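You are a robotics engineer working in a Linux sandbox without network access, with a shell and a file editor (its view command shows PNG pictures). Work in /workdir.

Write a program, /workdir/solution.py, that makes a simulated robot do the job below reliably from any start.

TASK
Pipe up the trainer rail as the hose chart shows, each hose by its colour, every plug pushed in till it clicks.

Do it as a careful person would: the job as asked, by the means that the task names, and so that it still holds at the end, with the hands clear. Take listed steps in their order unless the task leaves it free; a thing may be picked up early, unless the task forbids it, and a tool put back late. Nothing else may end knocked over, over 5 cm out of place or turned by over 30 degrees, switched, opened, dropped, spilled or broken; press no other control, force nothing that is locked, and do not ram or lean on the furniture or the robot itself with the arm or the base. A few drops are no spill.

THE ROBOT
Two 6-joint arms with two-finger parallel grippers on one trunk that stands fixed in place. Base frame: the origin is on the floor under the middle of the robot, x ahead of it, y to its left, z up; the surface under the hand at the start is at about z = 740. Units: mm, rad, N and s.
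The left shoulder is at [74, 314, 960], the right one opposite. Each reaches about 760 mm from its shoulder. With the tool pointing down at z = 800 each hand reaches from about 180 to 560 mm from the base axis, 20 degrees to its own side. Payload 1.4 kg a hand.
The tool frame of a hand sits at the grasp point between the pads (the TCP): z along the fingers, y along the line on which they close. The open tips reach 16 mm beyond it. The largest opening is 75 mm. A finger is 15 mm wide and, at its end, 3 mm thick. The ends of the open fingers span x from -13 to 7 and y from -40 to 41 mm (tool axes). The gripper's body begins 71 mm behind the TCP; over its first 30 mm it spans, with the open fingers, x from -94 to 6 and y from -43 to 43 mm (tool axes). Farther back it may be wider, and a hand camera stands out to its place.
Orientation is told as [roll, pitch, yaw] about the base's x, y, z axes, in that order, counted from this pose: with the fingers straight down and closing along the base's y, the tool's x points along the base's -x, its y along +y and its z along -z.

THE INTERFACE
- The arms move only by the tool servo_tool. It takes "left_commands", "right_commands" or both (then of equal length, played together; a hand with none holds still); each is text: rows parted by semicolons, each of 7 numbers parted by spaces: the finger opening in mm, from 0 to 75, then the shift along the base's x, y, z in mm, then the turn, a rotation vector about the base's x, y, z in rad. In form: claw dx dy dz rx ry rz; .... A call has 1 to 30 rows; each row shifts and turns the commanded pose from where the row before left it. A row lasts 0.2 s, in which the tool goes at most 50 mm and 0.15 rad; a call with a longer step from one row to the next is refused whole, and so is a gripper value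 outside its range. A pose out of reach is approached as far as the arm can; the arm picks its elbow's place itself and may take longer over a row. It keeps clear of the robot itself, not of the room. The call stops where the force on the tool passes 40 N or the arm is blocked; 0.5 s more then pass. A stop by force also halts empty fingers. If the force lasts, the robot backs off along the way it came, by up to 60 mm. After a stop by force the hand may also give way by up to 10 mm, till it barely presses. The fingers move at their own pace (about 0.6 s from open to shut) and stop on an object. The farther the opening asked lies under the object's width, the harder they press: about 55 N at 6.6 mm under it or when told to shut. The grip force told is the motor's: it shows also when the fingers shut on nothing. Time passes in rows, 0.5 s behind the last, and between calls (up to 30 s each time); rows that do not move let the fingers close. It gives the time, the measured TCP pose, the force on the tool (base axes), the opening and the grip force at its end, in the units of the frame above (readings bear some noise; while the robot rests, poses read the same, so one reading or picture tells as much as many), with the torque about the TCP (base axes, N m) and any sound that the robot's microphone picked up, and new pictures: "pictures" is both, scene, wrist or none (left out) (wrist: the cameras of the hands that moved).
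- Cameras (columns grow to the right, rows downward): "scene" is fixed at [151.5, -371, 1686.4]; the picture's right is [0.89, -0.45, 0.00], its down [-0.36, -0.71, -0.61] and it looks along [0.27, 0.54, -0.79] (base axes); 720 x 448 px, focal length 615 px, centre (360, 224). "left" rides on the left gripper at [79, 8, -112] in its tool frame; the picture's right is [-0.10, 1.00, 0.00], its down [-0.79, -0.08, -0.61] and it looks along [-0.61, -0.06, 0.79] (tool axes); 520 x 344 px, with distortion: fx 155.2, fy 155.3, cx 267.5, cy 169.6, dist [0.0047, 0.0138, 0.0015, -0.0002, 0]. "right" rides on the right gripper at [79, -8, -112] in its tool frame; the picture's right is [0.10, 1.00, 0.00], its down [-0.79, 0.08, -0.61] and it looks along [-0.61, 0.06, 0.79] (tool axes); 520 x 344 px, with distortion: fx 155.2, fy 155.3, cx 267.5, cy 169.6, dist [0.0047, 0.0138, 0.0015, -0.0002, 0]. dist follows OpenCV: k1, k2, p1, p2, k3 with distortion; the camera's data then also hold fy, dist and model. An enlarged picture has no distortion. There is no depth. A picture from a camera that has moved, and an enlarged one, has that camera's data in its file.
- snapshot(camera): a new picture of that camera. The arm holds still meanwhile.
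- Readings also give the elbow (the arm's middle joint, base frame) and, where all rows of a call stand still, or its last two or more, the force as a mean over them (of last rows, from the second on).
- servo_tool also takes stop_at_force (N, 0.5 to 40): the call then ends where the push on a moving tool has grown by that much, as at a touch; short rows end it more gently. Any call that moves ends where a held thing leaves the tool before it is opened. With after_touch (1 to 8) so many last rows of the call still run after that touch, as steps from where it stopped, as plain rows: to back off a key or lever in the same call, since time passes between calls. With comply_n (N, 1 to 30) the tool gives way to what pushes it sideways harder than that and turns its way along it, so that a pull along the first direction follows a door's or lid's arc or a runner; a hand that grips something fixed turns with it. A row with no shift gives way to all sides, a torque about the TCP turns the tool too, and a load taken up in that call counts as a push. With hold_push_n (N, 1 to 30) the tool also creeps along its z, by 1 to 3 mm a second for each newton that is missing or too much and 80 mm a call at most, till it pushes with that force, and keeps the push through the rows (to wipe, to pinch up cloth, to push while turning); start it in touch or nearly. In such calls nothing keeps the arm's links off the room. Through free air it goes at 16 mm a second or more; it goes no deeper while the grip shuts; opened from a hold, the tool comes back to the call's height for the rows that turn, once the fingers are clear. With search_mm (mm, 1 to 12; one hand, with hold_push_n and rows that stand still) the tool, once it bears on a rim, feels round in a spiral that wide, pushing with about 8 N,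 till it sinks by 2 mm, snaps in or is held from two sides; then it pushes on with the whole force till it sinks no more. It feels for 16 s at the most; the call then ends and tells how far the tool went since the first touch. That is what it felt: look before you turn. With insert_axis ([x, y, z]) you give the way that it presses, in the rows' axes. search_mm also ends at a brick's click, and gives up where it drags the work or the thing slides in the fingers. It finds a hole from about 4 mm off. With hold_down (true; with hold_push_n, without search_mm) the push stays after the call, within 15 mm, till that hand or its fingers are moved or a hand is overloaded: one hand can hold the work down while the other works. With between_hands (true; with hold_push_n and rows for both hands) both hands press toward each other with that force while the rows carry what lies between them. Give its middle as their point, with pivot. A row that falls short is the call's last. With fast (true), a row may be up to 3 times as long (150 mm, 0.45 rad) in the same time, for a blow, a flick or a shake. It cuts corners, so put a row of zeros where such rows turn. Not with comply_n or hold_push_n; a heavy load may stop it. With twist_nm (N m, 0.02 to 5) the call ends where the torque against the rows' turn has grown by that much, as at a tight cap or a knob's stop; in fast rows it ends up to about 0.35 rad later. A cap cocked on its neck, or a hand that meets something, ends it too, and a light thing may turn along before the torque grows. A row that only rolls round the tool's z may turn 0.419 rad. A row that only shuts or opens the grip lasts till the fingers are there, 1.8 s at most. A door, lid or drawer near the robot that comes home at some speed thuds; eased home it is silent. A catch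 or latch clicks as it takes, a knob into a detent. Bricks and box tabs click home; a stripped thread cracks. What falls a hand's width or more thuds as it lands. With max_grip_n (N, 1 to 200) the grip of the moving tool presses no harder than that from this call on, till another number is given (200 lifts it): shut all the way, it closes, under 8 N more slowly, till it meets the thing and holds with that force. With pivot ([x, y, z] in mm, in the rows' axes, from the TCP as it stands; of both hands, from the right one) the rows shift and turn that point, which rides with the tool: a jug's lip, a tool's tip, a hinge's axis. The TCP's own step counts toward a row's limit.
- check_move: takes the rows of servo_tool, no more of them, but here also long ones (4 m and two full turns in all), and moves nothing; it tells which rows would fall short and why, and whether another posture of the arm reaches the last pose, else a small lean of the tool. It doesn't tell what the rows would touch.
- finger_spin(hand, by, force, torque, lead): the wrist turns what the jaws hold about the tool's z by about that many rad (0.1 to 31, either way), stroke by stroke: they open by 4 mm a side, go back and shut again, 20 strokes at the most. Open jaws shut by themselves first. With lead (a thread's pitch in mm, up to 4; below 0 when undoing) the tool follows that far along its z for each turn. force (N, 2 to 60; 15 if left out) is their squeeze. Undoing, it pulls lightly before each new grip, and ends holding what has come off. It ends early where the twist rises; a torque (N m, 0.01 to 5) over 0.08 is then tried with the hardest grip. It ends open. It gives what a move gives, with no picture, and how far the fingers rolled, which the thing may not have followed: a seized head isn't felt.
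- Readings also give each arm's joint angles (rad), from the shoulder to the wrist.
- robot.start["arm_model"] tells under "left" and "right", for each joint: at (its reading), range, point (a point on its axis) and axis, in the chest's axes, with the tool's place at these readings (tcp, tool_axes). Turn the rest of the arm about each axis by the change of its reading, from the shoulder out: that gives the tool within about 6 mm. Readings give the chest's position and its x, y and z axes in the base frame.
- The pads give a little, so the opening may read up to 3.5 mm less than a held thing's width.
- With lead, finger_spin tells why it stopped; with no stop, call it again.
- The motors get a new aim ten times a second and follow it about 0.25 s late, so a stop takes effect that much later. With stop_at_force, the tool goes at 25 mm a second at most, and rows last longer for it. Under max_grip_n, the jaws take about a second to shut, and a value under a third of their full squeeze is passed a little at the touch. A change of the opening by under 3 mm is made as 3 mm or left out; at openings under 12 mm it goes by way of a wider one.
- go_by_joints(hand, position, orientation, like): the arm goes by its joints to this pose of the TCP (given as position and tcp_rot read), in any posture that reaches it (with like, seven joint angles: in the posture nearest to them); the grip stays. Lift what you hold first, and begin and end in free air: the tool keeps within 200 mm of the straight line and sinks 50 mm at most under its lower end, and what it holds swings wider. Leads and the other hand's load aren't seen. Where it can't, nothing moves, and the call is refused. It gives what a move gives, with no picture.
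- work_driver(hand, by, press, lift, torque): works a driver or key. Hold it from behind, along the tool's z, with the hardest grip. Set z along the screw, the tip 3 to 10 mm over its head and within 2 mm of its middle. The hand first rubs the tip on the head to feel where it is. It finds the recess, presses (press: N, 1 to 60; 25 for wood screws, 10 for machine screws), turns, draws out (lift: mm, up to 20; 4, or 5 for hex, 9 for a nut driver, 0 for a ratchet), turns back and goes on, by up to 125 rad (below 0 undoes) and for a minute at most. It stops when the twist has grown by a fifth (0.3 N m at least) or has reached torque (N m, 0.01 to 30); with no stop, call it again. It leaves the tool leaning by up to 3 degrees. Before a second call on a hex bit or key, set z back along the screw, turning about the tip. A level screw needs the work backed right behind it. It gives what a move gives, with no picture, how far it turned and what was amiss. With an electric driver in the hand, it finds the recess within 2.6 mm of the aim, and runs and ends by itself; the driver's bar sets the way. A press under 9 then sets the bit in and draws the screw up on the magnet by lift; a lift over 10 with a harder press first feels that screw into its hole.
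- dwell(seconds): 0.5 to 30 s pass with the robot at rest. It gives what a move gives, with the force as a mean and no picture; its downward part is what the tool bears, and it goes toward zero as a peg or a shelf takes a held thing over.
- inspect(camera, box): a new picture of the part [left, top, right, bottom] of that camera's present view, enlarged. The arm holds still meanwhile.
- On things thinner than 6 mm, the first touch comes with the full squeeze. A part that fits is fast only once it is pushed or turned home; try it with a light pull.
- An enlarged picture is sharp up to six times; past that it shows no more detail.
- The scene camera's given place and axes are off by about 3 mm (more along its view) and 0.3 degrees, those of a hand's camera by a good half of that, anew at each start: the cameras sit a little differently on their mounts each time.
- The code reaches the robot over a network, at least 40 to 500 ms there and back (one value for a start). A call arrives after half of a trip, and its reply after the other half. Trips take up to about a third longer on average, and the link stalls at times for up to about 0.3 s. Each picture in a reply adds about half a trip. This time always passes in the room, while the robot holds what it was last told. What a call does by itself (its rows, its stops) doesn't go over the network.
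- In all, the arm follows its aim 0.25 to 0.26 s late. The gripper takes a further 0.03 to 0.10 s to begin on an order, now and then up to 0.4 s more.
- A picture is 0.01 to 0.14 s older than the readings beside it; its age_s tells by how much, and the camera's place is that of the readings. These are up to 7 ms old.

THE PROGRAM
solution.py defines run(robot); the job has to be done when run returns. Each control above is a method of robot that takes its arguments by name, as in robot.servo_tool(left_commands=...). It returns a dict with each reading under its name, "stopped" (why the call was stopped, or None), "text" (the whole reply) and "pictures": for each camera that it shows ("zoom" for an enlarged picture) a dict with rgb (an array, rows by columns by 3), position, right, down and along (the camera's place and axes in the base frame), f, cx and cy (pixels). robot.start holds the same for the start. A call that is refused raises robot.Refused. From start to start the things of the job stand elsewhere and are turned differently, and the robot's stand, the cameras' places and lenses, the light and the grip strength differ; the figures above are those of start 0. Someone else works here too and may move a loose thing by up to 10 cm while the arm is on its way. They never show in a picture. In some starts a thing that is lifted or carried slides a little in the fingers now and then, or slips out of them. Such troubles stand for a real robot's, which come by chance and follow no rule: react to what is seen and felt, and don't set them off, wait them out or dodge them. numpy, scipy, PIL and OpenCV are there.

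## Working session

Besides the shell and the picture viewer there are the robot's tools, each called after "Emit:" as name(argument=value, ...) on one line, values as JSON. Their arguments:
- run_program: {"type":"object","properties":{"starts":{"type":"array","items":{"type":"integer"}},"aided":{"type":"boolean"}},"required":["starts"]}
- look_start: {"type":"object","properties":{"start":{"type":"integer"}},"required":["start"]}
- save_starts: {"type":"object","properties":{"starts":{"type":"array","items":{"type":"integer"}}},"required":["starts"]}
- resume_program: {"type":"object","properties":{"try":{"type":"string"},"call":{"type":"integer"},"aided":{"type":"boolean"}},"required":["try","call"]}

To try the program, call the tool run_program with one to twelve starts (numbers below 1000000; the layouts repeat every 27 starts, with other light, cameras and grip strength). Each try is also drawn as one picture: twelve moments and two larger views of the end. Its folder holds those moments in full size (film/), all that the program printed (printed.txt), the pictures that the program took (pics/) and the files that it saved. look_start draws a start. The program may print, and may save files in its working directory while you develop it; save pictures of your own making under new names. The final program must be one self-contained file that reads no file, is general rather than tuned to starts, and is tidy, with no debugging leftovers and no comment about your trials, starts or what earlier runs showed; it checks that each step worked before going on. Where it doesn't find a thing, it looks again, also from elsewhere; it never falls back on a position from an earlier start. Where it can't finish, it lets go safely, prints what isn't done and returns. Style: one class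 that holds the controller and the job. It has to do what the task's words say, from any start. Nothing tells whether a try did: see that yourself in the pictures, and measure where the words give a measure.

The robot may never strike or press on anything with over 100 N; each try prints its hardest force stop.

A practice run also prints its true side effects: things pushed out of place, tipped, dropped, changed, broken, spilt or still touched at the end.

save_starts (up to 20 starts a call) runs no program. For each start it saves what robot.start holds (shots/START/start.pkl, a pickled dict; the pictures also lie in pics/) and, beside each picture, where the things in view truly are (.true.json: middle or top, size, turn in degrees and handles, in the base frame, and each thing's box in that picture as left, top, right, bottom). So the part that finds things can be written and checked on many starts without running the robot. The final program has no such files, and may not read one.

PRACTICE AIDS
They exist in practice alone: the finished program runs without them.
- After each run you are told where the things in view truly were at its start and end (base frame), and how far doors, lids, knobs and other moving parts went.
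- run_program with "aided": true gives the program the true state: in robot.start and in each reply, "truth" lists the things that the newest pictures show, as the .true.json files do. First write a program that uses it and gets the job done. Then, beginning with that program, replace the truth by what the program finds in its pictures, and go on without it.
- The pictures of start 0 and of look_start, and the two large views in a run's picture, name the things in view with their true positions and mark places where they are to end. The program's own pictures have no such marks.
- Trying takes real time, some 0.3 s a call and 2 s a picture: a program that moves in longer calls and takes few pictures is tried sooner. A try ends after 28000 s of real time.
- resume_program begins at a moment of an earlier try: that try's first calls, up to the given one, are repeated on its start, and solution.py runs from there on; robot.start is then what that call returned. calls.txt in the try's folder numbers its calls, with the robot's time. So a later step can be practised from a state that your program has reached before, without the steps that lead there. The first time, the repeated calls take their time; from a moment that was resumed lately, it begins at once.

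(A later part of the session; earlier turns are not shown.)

View /workdir/dev/m.png

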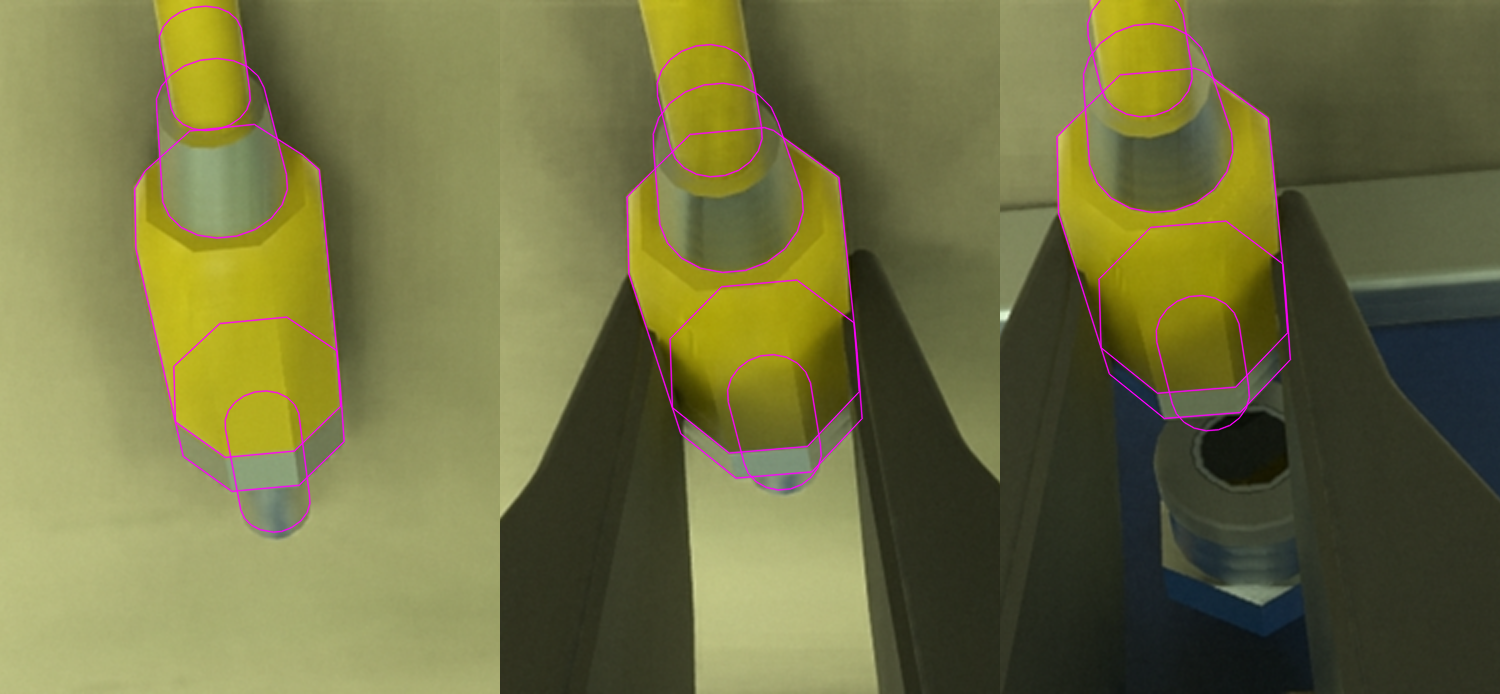

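```bash
cd /workdir; ls; ls dev runs; wc -l dev/*.py; cat dev/core0.py
```

```text
dev
pics
runs
shots
solution.py
start0
dev:
__pycache__
ba1.pkl
ba1.py
ba2.py
ba3.py
cal1.pkl
cal1.py
cal2.py
core0.py
devtail.py
exp1.py
exp2.py
geo.py
m.png
m2.png
mont.py
plug0.py
rails.pkl
rails.py
rect.py
sheet0.png
sheet1.png
sheet2.png
sheet3.png
sheet4.png
trk.py

runs:
003_start4
004_start4
005_start31
005_start58
006_start4
007_start4
   37 dev/ba1.py
   40 dev/ba2.py
   25 dev/ba3.py
   34 dev/cal1.py
   47 dev/cal2.py
  380 dev/core0.py
   37 dev/devtail.py
   34 dev/exp1.py
   30 dev/exp2.py
   40 dev/geo.py
   14 dev/mont.py
  113 dev/plug0.py
   23 dev/rails.py
   22 dev/rect.py
   61 dev/trk.py
  937 total
import cv2
import numpy as np
from scipy.spatial.transform import Rotation

HANDS = ("left", "right")
JOINTS = [0, 1, 3, 4, 5, 6]
TABLE_Z = 740.0
PORT_Z = 41.0
PORT_Y = -np.array([0.0, 100, 150, 200, 280, 330, 400, 450, 530, 650])
PORTS = np.stack([0 * PORT_Y, PORT_Y, PORT_Z + 0 * PORT_Y], 1)
DOWN = np.diag([-1.0, 1.0, -1.0])
X, Y, Z = np.eye(3)

ARM_SD = np.r_[[0.03] * 6, [0.012] * 2, [1.0] * 3, [0.002, 0.002, 0.008, 0.008], [1.5] * 3, [0.003] * 3, [0.003] * 6]
N_ARM = len(ARM_SD)
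PLAY = slice(21, 27)


def turn(vector):
    return cv2.Rodrigues(np.asarray(vector, float))[0]


def turn_of(matrix):
    return Rotation.from_matrix(matrix).as_rotvec()


def pose(rotation=np.eye(3), position=(0, 0, 0)):
    out = np.eye(4)
    out[:3, :3], out[:3, 3] = rotation, position
    return out


def about(vector, point):
    rotation = turn(vector)
    return pose(rotation, point - rotation @ point)


def apply(frame, points):
    return np.asarray(points, float) @ frame[:3, :3].T + frame[:3, 3]


def gap_between(a, b):
    return np.r_[b[:3, 3] - a[:3, 3], turn_of(b[:3, :3] @ a[:3, :3].T)]


def stepped(frame, step):
    return pose(turn(step[3:]) @ frame[:3, :3], frame[:3, 3] + step[:3])


def unit(vector):
    return vector / np.maximum(np.linalg.norm(vector, axis=-1, keepdims=True), 1e-9)


def hand_turn(yaw, pitch):
    return turn(Z * yaw) @ turn(-Y * pitch) @ DOWN


def project(view, points):
    local = (np.asarray(points, float) - view["pose"][:3, 3]) @ view["pose"][:3, :3]
    return local[..., :2] / np.maximum(local[..., 2:], 1.0) * view["f"] + view["centre"]


def depth(view, points):
    return (np.asarray(points, float) - view["pose"][:3, 3]) @ view["pose"][:3, 2]


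def sample(image, pixels):
    grid = (pixels.reshape(len(pixels), -1, 2) - 0.5).astype(np.float32)
    values = cv2.remap(image, grid[..., 0], grid[..., 1], cv2.INTER_LINEAR)
    return values.reshape(pixels.shape[:-1] + image.shape[2:])


def rail_edges():
    points, normals, tangents = [], [], []

    def line(a, b, normal, step):
        a, b = np.array(a, float), np.array(b, float)
        count = max(2, int(np.linalg.norm(b - a) / step))
        for s in (np.arange(count) + 0.5) / count:
            points.append(a + s * (b - a))
            normals.append(normal)
            tangents.append(unit(b - a))

    for y in PORT_Y:
        for angle in np.arange(12) * np.pi / 6:
            out = np.array([0, np.cos(angle), np.sin(angle)])
            points.append(Y * y + 4.07 * out)
            normals.append(-out)
            tangents.append(np.cross(X, out))
        for s in (1, -1):
            line([14.25, y - 15, 21.9 + 6.6 * s], [14.25, y + 15, 21.9 + 6.6 * s], Z * s, 4)
            line([14.25, y + 17.1 * s, 17], [14.25, y + 17.1 * s, 27], Y * s, 2.5)
    for y, half in ((0, 30.1), (-150, 45.1), (-305, 42.1), (-425, 42.1)):
        for s in (1, -1):
            line([28.7 + 8.1 * s, y - half + 2, 33.15], [28.7 + 8.1 * s, y + half - 2, 33.15], X * s, 6)
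            line([22.5, y + half * s, 33.15], [34.5, y + half * s, 33.15], Y * s, 3)
    for y, half in ((0, 30), (-150, 74), (-305, 43), (-425, 43), (-530, 17), (-650, 17)):
        line([15.7, y - half, -26.85], [15.7, y + half, -26.85], Z, 6)
    return np.array(points) + Z * PORT_Z, np.array(normals), np.array(tangents)


EDGE_POINTS, EDGE_NORMALS, EDGE_TANGENTS = rail_edges()


def find_edges(view, reach):
    grey = view["grey"]
    pixels, far = project(view, EDGE_POINTS), depth(view, EDGE_POINTS)
    seen = (far > 30) & (far < 600) & (pixels > 6).all(1) & (pixels < np.array(grey.shape[::-1]) - 6).all(1)
    if not seen.any():
        return np.zeros((0, 3)), np.zeros((0, 2)), np.zeros((0, 2))
    points, pixels = EDGE_POINTS[seen], pixels[seen]
    along = unit(project(view, points + EDGE_TANGENTS[seen]) - pixels)
    across = along[:, ::-1] * [-1, 1]
    across *= np.sign(((project(view, points + EDGE_NORMALS[seen]) - pixels) * across).sum(1))[:, None]
    span = reach * view["f"] / np.median(far[seen]) + 1.5
    offsets = np.arange(-span, span + 0.01, 0.5)
    probes = pixels[:, None] + offsets[None, :, None] * across[:, None]
    level = sum(sample(grey, probes + s * along[:, None]) for s in (-1, 0, 1)) / 3
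    fall, offsets = level[:, :-4] - level[:, 4:], offsets[2:-2]
    best = np.clip((fall * np.exp(-0.5 * (offsets / span) ** 2)).argmax(1), 1, len(offsets) - 2)
    before, peak, after = (fall[np.arange(len(best)), best + k] for k in (-1, 0, 1))
    shift = offsets[best] + 0.5 * np.clip(0.5 * (before - after) / np.minimum(before - 2 * peak + after, -1e-6), -1, 1)
    good = (peak > 10) & (peak >= before) & (peak >= after) & (level[np.arange(len(best)), best] > 55)
    return points[good], (pixels + shift[:, None] * across)[good], across[good]


def find_rings(view):
    ys, zs = np.meshgrid(np.arange(250.0, -900, -1), np.arange(130.0, -40, -1))
    plane = np.stack([0 * ys, ys, zs], -1)
    flat = sample(view["grey"], project(view, plane))
    radius = np.hypot(*np.mgrid[-7:8, -7:8])
    match = cv2.matchTemplate(flat, np.clip(radius - 3.5, 0, 1).astype(np.float32), cv2.TM_CCOEFF_NORMED,
                              mask=(radius < 7.3).astype(np.float32))
    match = np.nan_to_num(match, posinf=0, neginf=0)
    spread = (cv2.dilate(flat, np.ones((11, 11))) - cv2.erode(flat, np.ones((5, 5))))[7:-7, 7:-7]
    match[(spread < 45) | (match > 1)] = 0
    peaks = (match > 0.75) & (match == cv2.dilate(match, np.ones((9, 9))))
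    return project(view, plane[7:-7, 7:-7][peaks])


def fit_camera(views, match, spread, rounds):
    """Move the views' common camera till the matched rail points fall on their pixels."""
    start, weight = views[0]["pose"], np.linalg.inv(spread)
    for tolerance in rounds:
        matches = [match(view, tolerance) for view in views]
        for _ in range(4):
            rows, misses = [], []
            for view, (points, pixels, across) in zip(views, matches):
                offset = points - view["pose"][:3, 3]
                local = offset @ view["pose"][:3, :3]
                slope = np.c_[across, -(across * local[:, :2]).sum(1) / local[:, 2]] / local[:, 2:]
                slope = view["f"] * slope @ view["pose"][:3, :3].T
                rows.append(np.c_[-slope, np.cross(slope, offset)])
                misses.append(((pixels - project(view, points)) * across).sum(1))
            rows, misses = np.vstack(rows), np.concatenate(misses)
            trust = ((1 + (misses / (0.7 * tolerance)) ** 2) * (0.5 + 0.3 * tolerance)) ** -2
            information = rows.T @ (rows * trust[:, None])
            pull = rows.T @ (trust * misses) - weight @ gap_between(start, views[0]["pose"])
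            moved = stepped(views[0]["pose"], np.linalg.solve(information + weight, pull))
            views = [dict(view, pose=moved) for view in views]
    return views[0]["pose"], information, misses


def match_rings(view, tolerance):
    rings = view["rings"]
    apart = np.linalg.norm(rings[:, None] - project(view, PORTS), axis=2)
    points = PORTS[apart.argmin(1)]
    return np.repeat(points, 2, 0), np.repeat(rings, 2, 0), np.tile(np.eye(2), (len(rings), 1))


class HoseFitter:
    def __init__(self, robot):
        self.robot = robot
        self.reading = robot.start
        self.chest = np.array(robot.start["chest position"], float)
        self.arms = robot.start["arm_model"]
        self.aim = {hand: self.read_tool(hand) for hand in HANDS}
        self.claw = {hand: 75.0 for hand in HANDS}
        self.lens = {hand: robot.start["pictures"][hand] for hand in HANDS}
        self.mount = {hand: np.linalg.inv(self.read_tool(hand)) @ self.read_camera(self.lens[hand]) for hand in HANDS}
        self.errors = np.r_[520.0, 370.0, TABLE_Z, 0.0, np.zeros(2 * N_ARM)]
        self.doubt = np.diag(np.r_[50.0, 150.0, 1.5, 0.05, ARM_SD, ARM_SD] ** 2)

    # ---- kinematics
    def read_tool(self, hand):
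        rotation = Rotation.from_euler("xyz", self.reading[hand + "_tcp_rot"]).as_matrix()
        return pose(rotation @ DOWN, self.reading[hand + "_position"])

    @staticmethod
    def read_camera(picture):
        u, _, vt = np.linalg.svd(np.array([picture["right"], picture["down"], picture["along"]]).T)
        return pose(u @ vt, picture["position"])

    def joints(self, hand):
        return np.array(self.reading[hand + "_joint angles"])[JOINTS]

    def chain(self, hand, angles):
        arm, frame, axes, points = self.arms[hand], pose(position=self.chest), [], []
        for j, angle in zip(JOINTS, angles):
            axis, point = unit(np.array(arm["axis"][j])), np.array(arm["point"][j])
            axes.append(frame[:3, :3] @ axis)
            points.append(apply(frame, point))
            frame = frame @ about(axis * (angle - arm["at"][j]), point)
        u, _, vt = np.linalg.svd(np.array(arm["tool_axes"]).T)
        return frame @ pose(u @ vt, arm["tcp"]), np.array(axes), np.array(points)

    @staticmethod
    def share(hand):
        first = 4 + N_ARM * HANDS.index(hand)
        return slice(first, first + N_ARM)

    def correction(self, hand, angles, errors=None):
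        errors = self.errors if errors is None else errors
        own = errors[self.share(hand)]
        tool, axes, points = self.chain(hand, angles)
        masses = (((points[1] + points[2]) / 2, 1, 1.2), ((points[2] + points[3]) / 2, 2, 1.0),
                  (points[4], 3, 0.4), (points[5] + 40 * tool[:3, 2], 5, 0.8))
        load = np.zeros(6)
        for centre, last, mass in masses:
            arm = centre - points[:last + 1]
            load[:last + 1] += 0.00981 * mass * (arm[:, 0] * axes[:last + 1, 1] - arm[:, 1] * axes[:last + 1, 0])
        bent = self.chain(hand, angles + own[:6] + own[PLAY] + load * np.r_[0, own[11:15], 0])[0]
        stand = pose(position=own[8:11]) @ about(np.r_[own[6:8], 0], points[0])
        return np.linalg.inv(pose(turn(Z * errors[3]), errors[:3])) @ stand @ bent @ np.linalg.inv(tool)

    def tool(self, hand):
        return self.correction(hand, self.joints(hand)) @ self.read_tool(hand)

    def camera(self, hand, read, errors=None):
        own = (self.errors if errors is None else errors)[self.share(hand)]
        return self.correction(hand, self.joints(hand), errors) @ read @ pose(turn(own[18:21]), own[15:18])

    def solve(self, hand, target):
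        """Joint angles and the reading at which the tool truly is at target; None if out of reach."""
        low, high = np.array(self.arms[hand]["range"])[JOINTS].T
        angles = np.array([0, 0.5, 1.7, 0.5, 1.57, 0])
        for _ in range(3):
            wanted = np.linalg.inv(self.correction(hand, angles)) @ target
            for _ in range(25):
                tool, axes, points = self.chain(hand, angles)
                miss = gap_between(tool, wanted) * [1, 1, 1, 200, 200, 200]
                if np.linalg.norm(miss) < 0.3:
                    break
                slopes = np.c_[np.cross(axes, tool[:3, 3] - points), 200 * axes].T
                step = np.linalg.solve(slopes.T @ slopes + 25 * np.eye(6), slopes.T @ miss)
                angles = np.clip(angles + step / max(1, np.abs(step).max() / 0.4), low, high)
        return (angles if np.linalg.norm(miss) < 1 else None), wanted

    # ---- motion
    def servo(self, hand, steps, **options):
        rows = "; ".join(" ".join("%.5f" % v for v in (self.claw[hand], *step)) for step in steps)
        self.reading = self.robot.servo_tool(**{hand + "_commands": rows}, **options)
        for step in steps:
            self.aim[hand] = stepped(self.aim[hand], np.asarray(step, float))
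        if self.reading["stopped"] or "hold_push_n" in options:
            self.aim[hand] = self.read_tool(hand)
        play = np.arange(len(self.errors))[self.share(hand)][PLAY]
        kept = np.exp(-np.abs(np.asarray(steps)[:, :3]).sum() / 60) * 0.9
        self.errors[play] *= kept
        self.doubt[play] *= kept
        self.doubt[:, play] *= kept
        self.doubt[play, play] += (1 - kept ** 2) * ARM_SD[PLAY] ** 2
        return self.reading

    def move(self, hand, *targets, pace=35.0, **options):
        steps, here = [], self.aim[hand]
        for target in targets:
            there = self.solve(hand, target)[1]
            whole = gap_between(here, there)
            count = int(max(np.linalg.norm(whole[:3]) / pace, np.linalg.norm(whole[3:]) / min(0.14, pace / 200))) + 1
            steps += [whole / count] * count
            here = there
        steps[-1:] = [steps[-1] * 0.7, steps[-1] * 0.3]
        for first in range(0, len(steps), 30):
            if self.servo(hand, steps[first:first + 30], **options)["stopped"]:
                return False
        return True

    def settle(self, hand, target, within=0.8, tries=4):
        for _ in range(tries):
            miss = gap_between(self.tool(hand), target)
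            if np.linalg.norm(miss[:3]) < within and np.linalg.norm(miss[3:]) < 0.02:
                return True
            self.servo(hand, [miss * 0.8])
        return False

    def grip(self, hand, opening):
        self.claw[hand] = opening
        self.servo(hand, [np.zeros(6)])
        return self.reading[hand + "_finger_gap"]

    # ---- pictures
    def look(self, hand, point, width):
        lens = self.lens[hand]
        height, full = lens["rgb"].shape[:2]
        wide = dict(pose=self.camera(hand, self.read_tool(hand) @ self.mount[hand]), f=lens["f"],
                    centre=np.array([lens["cx"], lens["cy"]]))
        half = np.array([width, width * height / full]) / 2
        middle = np.clip(project(wide, point), half, [full, height] - half)
        box = [int(round(v)) for v in (*(middle - half), *(middle + half))]
        picture = self.robot.inspect(camera=hand, box=box)["pictures"]["zoom"]
        rgb, read = np.asarray(picture["rgb"], np.float32), self.read_camera(picture)
        return dict(hand=hand, rgb=rgb, grey=cv2.GaussianBlur(rgb[..., :2].mean(2), (0, 0), 0.7), read=read,
                    pose=self.camera(hand, read), f=picture["f"], centre=np.array([picture["cx"], picture["cy"]]))

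    def camera_slopes(self, hand, read):
        here, slopes = self.camera(hand, read), np.zeros((6, len(self.errors)))
        for k in (*range(4), *range(len(self.errors))[self.share(hand)]):
            nudged = self.errors.copy()
            nudged[k] += 1e-4
            slopes[:, k] = gap_between(here, self.camera(hand, read, nudged)) / 1e-4
        return slopes

    def learn(self, hand, read, seen, information):
        noise = np.linalg.inv(information + 1e-6 * np.eye(6)) + np.diag([0.15] * 3 + [0.0005] * 3) ** 2
        before = self.errors.copy()
        for _ in range(2):
            slopes = self.camera_slopes(hand, read)
            gain = self.doubt @ slopes.T @ np.linalg.inv(slopes @ self.doubt @ slopes.T + noise)
            miss = gap_between(self.camera(hand, read), seen) + slopes @ (self.errors - before)
            self.errors = before + gain @ miss
        self.doubt = self.doubt - gain @ slopes @ self.doubt
        self.doubt = (self.doubt + self.doubt.T) / 2

    def register(self, views, by_rings=False):
        hand, read, start = views[0]["hand"], views[0]["read"], views[0]["pose"]
        slopes = self.camera_slopes(hand, read)
        spread = slopes @ self.doubt @ slopes.T + np.diag([0.5] * 3 + [0.002] * 3) ** 2
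        guesses = [start]
        if by_rings:
            for view in views:
                view["rings"] = find_rings(view)
            guesses = self.ring_guesses(views, spread)
        fits = []
        for guess in guesses:
            fits.append(fit_camera([dict(view, pose=guess) for view in views], find_edges, spread, (3, 2, 1.2, 0.8, 0.8)))
        fits = [fit for fit in fits if (np.abs(fit[2]) < 0.6).sum() > max(50, 0.7 * len(fit[2]))]
        if fits:
            seen, information, misses = max(fits, key=lambda fit: (np.abs(fit[2]) < 0.6).sum())
            self.note("register", hand, np.round(gap_between(start, seen)[:3], 1), np.round(np.degrees(gap_between(start, seen)[3:]), 2), (np.abs(misses) < 0.6).sum(), len(misses))
            self.learn(hand, read, seen, information)
        else:
            self.note("register FAILED", hand)
        for view in views:
            view["pose"] = self.camera(hand, view["read"])
        return bool(fits)

    def ring_guesses(self, views, spread):
        start, scored = views[0]["pose"], []
        rays = np.vstack([np.c_[(v["rings"] - v["centre"]) / v["f"], np.ones(len(v["rings"]))] for v in views])
        rays = rays @ start[:3, :3].T
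        spots = start[:3, 3] + rays * ((PORT_Z - start[2, 3]) / rays[:, 2:])
        spots = spots[np.argsort(np.linalg.norm(spots - [0, start[1, 3], PORT_Z], axis=1))[:3]]
        for spot in spots:
            for port in PORTS:
                if abs(port[1] - spot[1]) < 3 * np.sqrt(spread[1, 1]) + 40:
                    guess = pose(position=port - spot) @ start
                    seen, _, misses = fit_camera([dict(view, pose=guess) for view in views], match_rings, spread, (16, 8, 4, 2))
                    scored.append(((np.hypot(*misses.reshape(-1, 2).T) < 2).sum(), seen))
        scored.sort(key=lambda entry: -entry[0])
        self.note("rings", len(rays), [s[0] for s in scored[:8]])
        return [seen for count, seen in scored[:4] if count >= 3]

    def from_base(self, point):
        return apply(np.linalg.inv(pose(turn(Z * self.errors[3]), self.errors[:3])), point)

    def park(self, hand):
        side = 1 if hand == "left" else -1
        self.move(hand, pose(hand_turn(0.3 * side, 0.3), self.from_base([300, 470 * side, 960])), pace=45)

    def calibrate(self, hand):
        side = 1 if hand == "left" else -1
        for x, y, z, yaw, pitch in ((330, 150, 950, 0, 0.5), (360, 60, 900, -0.4, 0.35), (370, 330, 880, -0.5, 0.5), (380, 150, 860, 0.4, 0.6)):
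            self.move(hand, pose(hand_turn(yaw * side, pitch), self.from_base([x, y * side, z])))
            middle = np.clip(self.camera(hand, self.read_tool(hand) @ self.mount[hand])[1, 3], -500, -150)
            views = [self.look(hand, [0, middle + dy, 50], 170) for dy in (-170, 170)]
            self.register(views, by_rings=True)

    def note(self, *words):
        pass
```

```bash
cd /workdir; cat dev/devtail.py dev/exp2.py dev/plug0.py
```

```text
import pickle, time, copy, os
class Dev(HoseFitter):
    def __init__(self, robot, resume=None):
        self.views=[]; self.t0=time.time(); self.states=[]; self.trace=[]
        if resume:
            D=pickle.load(open('/workdir/runs/%s/views.pkl'%resume,'rb'))
            st=min(D['states'],key=lambda s:abs(s['reading']['clock']-robot.start['clock']))
            self.__dict__.update(D['fixed']); self.__dict__.update(st); self.robot=robot; self.reading=dict(st['reading'],**robot.start)
        else: super().__init__(robot)
    def note(self,*w): print('%.0f'%self.reading['clock'],*w,flush=True)
    def save(self):
        st={k:v for k,v in self.__dict__.items() if k not in('robot','views','states','trace','lens','arms','t0','reading')}
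        st=copy.deepcopy(st); st['reading']={k:v for k,v in self.reading.items() if k not in('pictures','arm_model')}
        self.states.append(st)
    def servo(self,hand,steps,**k):
        r=super().servo(hand,steps,**k); self.save(); return r
    def look(self,*a,**k):
        v=super().look(*a,**k); v['tool']=self.tool(v['hand']); v['clock']=self.reading['clock']; v['gap']=self.reading[v['hand']+'_finger_gap']; self.views.append(v); return v
    def dump(self):
        pickle.dump(dict(errors=self.errors,states=self.states,trace=self.trace,fixed=dict(lens=self.lens,arms=self.arms),views=[{k:(x.astype(np.uint8) if k=='rgb' else x) for k,x in v.items() if k in('rgb','pose','f','centre','hand','tool','clock','gap','read','tag','truth')} for v in self.views]),open('views.pkl','wb'))
    def brief(self,h):
        r=self.reading
        extra=[l for l in r['text'].split('\n') if not l.startswith(('left_','right_','chest','clock','left joints','right joints'))]
        T=self.tool(h)
        self.note(h,np.round(T[:3,3],1),np.round(Rotation.from_matrix(T[:3,:3]@DOWN).as_euler('xyz'),3),'F',r[h+'_wrist_force'],'gap',r[h+'_finger_gap'],r[h+'_grasp_force'],r['stopped'],extra)
    def angles(self,h,T):
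        q=self.joints(h).copy()
        for _ in range(20):
            tool,axes,points=self.chain(h,q); miss=gap_between(tool,T)
            q+=np.linalg.solve(np.c_[np.cross(axes,tool[:3,3]-points),axes].T,miss)
        return q
    def truth(self,colour=''):
        r=self.robot.snapshot(camera='scene')
        return [t for t in r['truth'] if 'plug' in t['name'] and colour in t['name']]
    def tell(self,colour=''):
        self.note([(t['name'].split()[0],np.round(self.from_base(t['centre'])).tolist(),t['yaw'],t['tilt']) for t in self.truth(colour)])

def run(robot):
    s=Dev(robot)
    try:
        s.park('right'); s.calibrate('left'); s.note(np.round(s.errors[:4],3))
        h='left'; P=0.5
        GRASP=np.array([-0.5,0,12.]); port=PORTS[3]
        s.move(h,pose(hand_turn(0,P),[-170,port[1],170]))
        t=max(s.truth('yellow'),key=lambda t:t['centre'][1]); c=s.from_base(t['centre']); yaw=np.radians(t['yaw']+90)-s.errors[3]
        R=hand_turn(yaw,P); c[2]=7.5
        g=pose(R,c-R@GRASP)
        s.claw[h]=40
        s.move(h,pose(position=[0,0,45])@g)
        s.move(h,pose(position=[0,0,10])@g,pace=20); s.settle(h,pose(position=[0,0,10])@g)
        s.servo(h,[[0,0,-5,0,0,0]]*2); s.brief(h)
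        s.grip(h,0); s.brief(h); s.look(h,c,87)
        pre=pose(hand_turn(0,P),port-[50,0,0]-hand_turn(0,P)@GRASP)
        s.move(h,pose(position=[0,0,50])@g,pose(position=[-20,0,15])@pre,pre,pace=20); s.brief(h)
        v=s.look(h,port,200); s.register([v])
        def jstep(dq,n=1):
            q=s.angles(h,s.aim[h]); T=s.chain(h,q+dq)[0]
            s.servo(h,[gap_between(s.aim[h],T)/n]*n)
            qa=s.angles(h,s.aim[h]); qm=s.angles(h,s.read_tool(h))
            s.trace.append((qa,qm,s.reading[h+'_wrist_force'],s.reading[h+'_ft_torque']))
            print(np.round(1000*(qa-q0),1),np.round(1000*(qm-q0),1),s.reading[h+'_wrist_force'])
        q0=s.angles(h,s.aim[h])
        d=np.array([1.5,1.5,1.5,3,3,3])*.001
        for k in [0,1,1,1,1,1,1,1,1,0,0,-1,-1,-1,-1,-1,-1,-1,-1,-1,-1,-1,-1,1,1,1,1,1,1,1,1,-4]: jstep(k*d)
        s.brief(h)
    finally: s.dump()
from core0 import *
def solid(*sections):
    rings=[]
    for u,radius,sides in sections:
        a=(np.arange(sides)+0.5)*2*np.pi/sides
        r=radius/np.cos(np.pi/sides) if sides==8 else radius
        rings.append(np.stack([u+0*a,r*np.cos(a),r*np.sin(a)],1))
    return np.vstack(rings)
def parts(x=np.zeros(8)):
    return [(solid((-26,3+x[0],20),(-20+x[1],3+x[0],20)),True),
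       (solid((-20+x[1],4.2+x[2],20),(-12+x[3],5+x[4],20)),False),
       (solid((-12+x[3],6.2+x[5],8),(-9+x[6],7.5,8),(12,7.5,8)),True),
       (solid((12,7.5,8),(17,7.5,8)),False),
       (solid((17,3.5,20),(29.5,3.5,20),(31,2.5,20)),False)]
PARTS=parts()
def outlines(view,frame):
    eye=apply(np.linalg.inv(frame),view['pose'][:3,3])[0]
    out=[]
    for corners,coloured in sorted(PARTS,key=lambda p:-abs(np.clip(eye,p[0][:,0].min(),p[0][:,0].max())-eye)):
        px=project(view,apply(frame,corners)); hull=cv2.convexHull(px.astype(np.float32),returnPoints=False)[:,0]
        out.append((corners[hull],px[hull],coloured))
    return out
def covered(shapes,pixels):
    colour=np.zeros(len(pixels),bool)
    for _,px,coloured in shapes:
        side=np.roll(px,-1,0)-px; rel=pixels[:,None]-px
        colour[(side[:,0]*rel[...,1]-side[:,1]*rel[...,0]>=0).all(1)]=coloured
    return colour
def colour_borders(view,frame):
    shapes=outlines(view,frame); scale=view['f']/depth(view,frame[:3,3])
    P,N=[],[]
    for corners,px,_ in shapes[:]:
        if corners[:,0].min()>11: 
            if apply(np.linalg.inv(frame),view['pose'][:3,3])[0]<12: continue
        side=np.roll(px,-1,0)-px; L=np.linalg.norm(side,axis=1); c=np.r_[0,np.cumsum(L)]
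        s=np.arange(0,c[-1],1.0*scale); k=np.searchsorted(c,s,'right')-1; t=((s-c[k])/L[k])[:,None]
        P.append(corners[k]*(1-t)+np.roll(corners,-1,0)[k]*t); N.append(unit(side[k])[:,::-1]*[1,-1])
    P,N=np.vstack(P),np.vstack(N); px=project(view,apply(frame,P))
    a,b,c,d=(covered(shapes,px+k*scale*N) for k in (-0.6,-0.05,0.05,0.6))
    keep=(a==b)&(b!=c)&(c==d)&(P[:,0]>-24)
    return P[keep],(N*np.where(b,1,-1)[:,None])[keep]
def tint(rgb,table,colour):
    r=np.log((rgb+8)/(table+8)); a,b,l=r[...,0]-r[...,1],r[...,2]-r[...,1],r.max(-1)
    s={'red':(a-.45)/.15,'green':np.minimum((-a-.4)/.12,(.4-b)/.15),'blue':(b-.55)/.12,'yellow':np.minimum((-b-.45)/.12,(.4-abs(a))/.1),'black':np.minimum((-l-.85)/.15,(.35-np.hypot(a,b))/.1)}[colour]
    return (.5+.5*np.tanh(s)).astype(np.float32)
def match_plug(view,frame,reach,held=False):
    P,N=colour_borders(view,frame)
    if held:
        k=(P[:,0]<-8)|((P[:,0]>11.9)&(np.abs(P[:,1])<6)); P,N=P[k],N[k]
    px=project(view,apply(frame,P)); scale=view['f']/depth(view,frame[:3,3])
    span=reach*scale+3; o=np.arange(-span,span+.01,.5); pr=px[:,None]+o[None,:,None]*N[:,None]
    c=sample(view['soft'],pr); m=sample(view['tint'],pr)
    g=np.linalg.norm(c[:,2:-4]-c[:,4:-2],axis=2); drop=m[:,:-6]-m[:,6:]; o=o[3:-3]
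    sc=g*np.clip(drop,0,.3)
    k=np.clip((sc*np.exp(-.5*(o/span)**2)).argmax(1),1,len(o)-2); a=np.arange(len(k))
    d0,d1,d2=(g[a,k+j] for j in(-1,0,1))
    sh=o[k]+.5*np.clip(.5*(d0-d2)/np.minimum(d0-2*d1+d2,-1e-6),-1,1)
    H,W=view['tint'].shape
    ok=(drop[a,k]>.25)&(px>4).all(1)&(px<[W-4,H-4]).all(1)
    return P[ok],(px+sh[:,None]*N)[ok],N[ok],len(P)
def fit_plug(views,frame,spread,rounds,held=False):
    start,W=frame,np.linalg.inv(spread)
    for tol in rounds:
        M=[match_plug(v,frame,tol,held) for v in views]
        for _ in range(3):
            rows,miss=[],[]
            for v,(P,px,N,n) in zip(views,M):
                Pw=apply(frame,P); loc=(Pw-v['pose'][:3,3])@v['pose'][:3,:3]
                sl=np.c_[N,-(N*loc[:,:2]).sum(1)/loc[:,2]]@v['pose'][:3,:3].T
                rows.append(np.c_[sl,np.cross(Pw-frame[:3,3],sl)]); miss.append(((px-project(v,Pw))*N).sum(1)*loc[:,2]/v['f'])
            rows,miss=np.vstack(rows),np.concatenate(miss)
            w=((1+(miss/(.7*tol))**2)*(.1+.3*tol))**-2
            H=rows.T@(rows*w[:,None]); frame=stepped(frame,np.linalg.solve(H+W,rows.T@(w*miss)-W@gap_between(start,frame)))
    return frame,H,miss,sum(m[3] for m in M)
def prep(v,colour,table=None):
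    v=dict(v); rgb=v['rgb'].astype(np.float32); v['soft']=cv2.GaussianBlur(rgb,(0,0),.7)
    if table is None:
        px=rgb.reshape(-1,3); l=px.mean(1); table=np.median(px[(l>np.percentile(l,60))&(l<np.percentile(l,90))],0)
    v['tint']=tint(v['soft'],table,colour); return v
def draw(v,frame,s=1):
    im=cv2.resize(v['rgb'].astype(np.uint8),None,fx=s,fy=s,interpolation=cv2.INTER_CUBIC)
    for _,px,_ in outlines(v,frame): cv2.polylines(im,[np.round((px*s-.5)*16).astype(np.int32)],True,(255,0,255),1,cv2.LINE_AA,4)
    return im
if __name__=='__main__':
    import pickle
    from scipy.optimize import least_squares
    D=pickle.load(open('../runs/006_start4/views.pkl','rb')); V=[prep(v,'yellow') for v in D['views']]
    F0=pose(position=[-132,-113.7,7.5]); sp=np.diag([5,5,5,.1,.1,.1])**2
    def show(tag,F,H,m,n): print(tag,np.round(F[:3,3],2),np.round(turn_of(F[:3,:3]),3),np.round(np.sqrt(np.diag(np.linalg.inv(H))),3),len(m),n,np.round(np.median(abs(m)),3))
    R=(3,2,1,.5,.3,.3)
    def res(x):
        global PARTS
        PARTS=parts(x); out=[]
        for ks in ([8],[9],[10],[11]):
            F,H,m,n=fit_plug([V[k] for k in ks],Fs[ks[0]],sp,(.5,.3),ks==[11]); out.append(np.minimum(m**2,.09).mean())
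        return sum(out)
    Fs={k:fit_plug([V[k]],F0,sp,R,k==11)[0] for k in (8,9,10,11)}
    x=np.zeros(8); b=res(x)
    for st in (.4,.4,.2,.2,.1,.1):
        for i in range(7):
            for sg in(1,-1):
                y=x.copy(); y[i]+=sg*st; c=res(y)
                if c<b: x,b=y,c; break
    print(x,b); res(x)
    ims=[]
    for ks in ([8],[9],[10],[11],[8,9,10]):
        r=fit_plug([V[k] for k in ks],F0,sp,R,ks==[11]); show(ks,*r)
        if ks in([9],[11]): ims.append(draw(V[ks[0]],r[0],2)[:,250:750])
        if ks==[11]: G=np.linalg.inv(V[11]['tool'])@r[0]; print(G[:3,3])
    for k in (12,13,14,15):
        r=fit_plug([V[k]],V[k]['tool']@G,sp,R,True); show(k,*r); print('  ',np.round((np.linalg.inv(V[k]['tool'])@r[0])[:3,3],2))
    ims.append(draw(V[k],r[0],2)[:,250:750])
    cv2.imwrite('m.png',np.hstack(ims)[...,::-1])
```

```bash
cd /workdir; ls runs/007_start4 runs/007_start4/pics runs/006_start4; cat runs/007_start4/calls.txt | cut -c1-200 | head -70; cat runs/006_start4/printed.txt | cut -c1-400 | tail -40
```

```text
runs/006_start4:
calls.txt
film
film.png
pics
printed.txt
solution.py
views.pkl

runs/007_start4:
calls.txt
film
film.png
pics
printed.txt
solution.py
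views.pkl

runs/007_start4/pics:
000_left.json
000_left.png
000_right.json
000_right.png
000_scene.json
000_scene.png
003_zoom.json
003_zoom.png
004_zoom.json
004_zoom.png
007_zoom.json
007_zoom.png
008_zoom.json
008_zoom.png
010_zoom.json
010_zoom.png
011_zoom.json
011_zoom.png
014_zoom.json
014_zoom.png
015_zoom.json
015_zoom.png
017_scene.json
017_scene.png
024_zoom.json
024_zoom.png
026_zoom.json
026_zoom.png
1 1.8 s servo_tool
2 3.4 s servo_tool
3 3.5 s inspect
4 3.6 s inspect
5 5.4 s servo_tool
6 5.5 s inspect
7 5.5 s inspect
8 8.1 s servo_tool
9 8.2 s inspect
10 8.2 s inspect
11 10.8 s servo_tool
12 10.9 s inspect
13 10.9 s inspect
14 12.5 s servo_tool
15 12.6 s snapshot
16 14.4 s servo_tool
17 15.5 s servo_tool
18 16.3 s servo_tool
19 17.3 s servo_tool
20 18.2 s servo_tool
21 18.3 s inspect
22 21.3 s servo_tool
23 21.3 s inspect
24 22.4 s servo_tool
25 23.2 s servo_tool
26 23.9 s servo_tool
27 24.7 s servo_tool
28 25.6 s servo_tool
29 26.4 s servo_tool
30 27.1 s servo_tool
31 27.9 s servo_tool
32 28.7 s servo_tool
33 29.5 s servo_tool
34 30.3 s servo_tool
35 31.0 s servo_tool
36 31.8 s servo_tool
37 32.6 s servo_tool
38 33.4 s servo_tool
39 34.1 s servo_tool
40 34.9 s servo_tool
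41 35.7 s servo_tool
42 36.5 s servo_tool
43 37.3 s servo_tool
44 38.0 s servo_tool
45 38.8 s servo_tool
46 39.6 s servo_tool
47 40.4 s servo_tool
48 41.1 s servo_tool
49 41.9 s servo_tool
50 42.7 s servo_tool
51 43.5 s servo_tool
52 44.2 s servo_tool
53 45.0 s servo_tool
54 45.9 s servo_tool
55 46.7 s servo_tool
11 register left [-1.1  0.3  0.6] [-0.18  0.07 -0.04] 345 345
11 [ 5.44792e+02  4.24702e+02  7.39385e+02 -8.00000e-03]
12 [{'name': 'yellow hose plug', 'centre': [420.0, 312.0, 748.0], 'size': [15.0, 15.0, 52.0], 'yaw': -90.0, 'tilt': 90, 'foot_top_z': [740.0, 755.0]}, {'name': 'yellow hose plug', 'centre': [420.0, 196.0, 748.0], 'size': [15.0, 15.0, 52.0], 'yaw': -90.0, 'tilt': 90, 'foot_top_z': [740.0, 755.0]}]
14 register FAILED left
18 left [-130.1 -113.7   18.1] F [-0.4, 0.1, 0.2] gap 39.9 0.1 None []
18 left [-130.  -113.9   17.9] F [0.5, -0.3, 1.7] gap 14.1 56.9 None []
22 left [ -47.2 -199.3   52.8] F [0.6, -0.5, -0.8] gap 14.1 57.2 None []
22 register left [ 0.  -1.   1.2] [-0.15 -0.11 -0.2 ] 168 170
25 left [ -45.6 -201.3   51.6] F [3.3, -0.3, -1.1] gap 14.1 57.2 None []
25 [{'name': 'red hose plug', 'centre': [440.0, 158.0, 748.0], 'size': [15.0, 15.0, 52.0], 'yaw': -74.0, 'tilt': 90, 'foot_top_z': [740.0, 755.0]}, {'name': 'red hose plug', 'centre': [472.0, 47.0, 748.0], 'size': [15.0, 15.0, 52.0], 'yaw': -74.0, 'tilt': 90, 'foot_top_z': [740.0, 755.0]}, {'name': 'blue hose plug', 'centre': [458.0, 476.0, 748.0], 'size': [15.0, 15.0, 52.0], 'yaw': -113.0, 'tilt'
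26 left [ -38.  -200.3   51.8] F [-1.0, -0.2, -0.5] gap 14.1 57.4 None []
46 left [ -16.4 -204.9   48.3] F [-8.8, 2.6, 6.0] gap 14.1 57.1 None ['the left tool went since the first touch: [-0.4, -2.5, 4.2]']
46 [{'name': 'red hose plug', 'centre': [440.0, 159.0, 748.0], 'size': [15.0, 15.0, 52.0], 'yaw': -74.0, 'tilt': 90, 'foot_top_z': [740.0, 755.0]}, {'name': 'red hose plug', 'centre': [472.0, 47.0, 748.0], 'size': [15.0, 15.0, 52.0], 'yaw': -74.0, 'tilt': 90, 'foot_top_z': [740.0, 755.0]}, {'name': 'blue hose plug', 'centre': [458.0, 476.0, 748.0], 'size': [15.0, 15.0, 52.0], 'yaw': -113.0, 'tilt'
47 left [ -16.8 -199.    49.1] F [-12.2, 5.0, 6.4] gap 34.6 0.0 None []
49 left [  21.1 -219.8  116.7] F [0.3, 1.0, -1.7] gap 35.1 0.1 None []
50 [{'name': 'blue hose plug', 'centre': [458.0, 476.0, 748.0], 'size': [15.0, 15.0, 52.0], 'yaw': -113.0, 'tilt': 90, 'foot_top_z': [740.0, 755.0]}, {'name': 'blue hose plug', 'centre': [412.0, 370.0, 748.0], 'size': [15.0, 15.0, 52.0], 'yaw': -113.0, 'tilt': 90, 'foot_top_z': [740.0, 755.0]}]
53 register FAILED left
Traceback (most recent call last):
  File "solution.py", line 427, in run
    job('blue',lambda T:min(T,key=lambda t:t['centre'][1]),PORTS[4])
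    ~~~^^^^^^^^^^^^^^^^^^^^^^^^^^^^^^^^^^^^^^^^^^^^^^^^^^^^^^^^^^^^^
  File "solution.py", line 414, in job
    s.move(h,pose(position=[0,0,10])@g,pace=20); s.settle(h,pose(position=[0,0,10])@g); s.look(h,c,87)
                                                 ~~~~~~~~^^^^^^^^^^^^^^^^^^^^^^^^^^^^^
  File "solution.py", line 284, in settle
    self.servo(hand, [miss * 0.8])
    ~~~~~~~~~~^^^^^^^^^^^^^^^^^^^^
  File "solution.py", line 252, in servo
    self.reading = self.robot.servo_tool(**{hand + "_commands": rows}, **options)
                   ~~~~~~~~~~~~~~~~~~~~~^^^^^^^^^^^^^^^^^^^^^^^^^^^^^^^^^^^^^^^^^
Refused: row 1 steps farther than a row can; nothing moved
```

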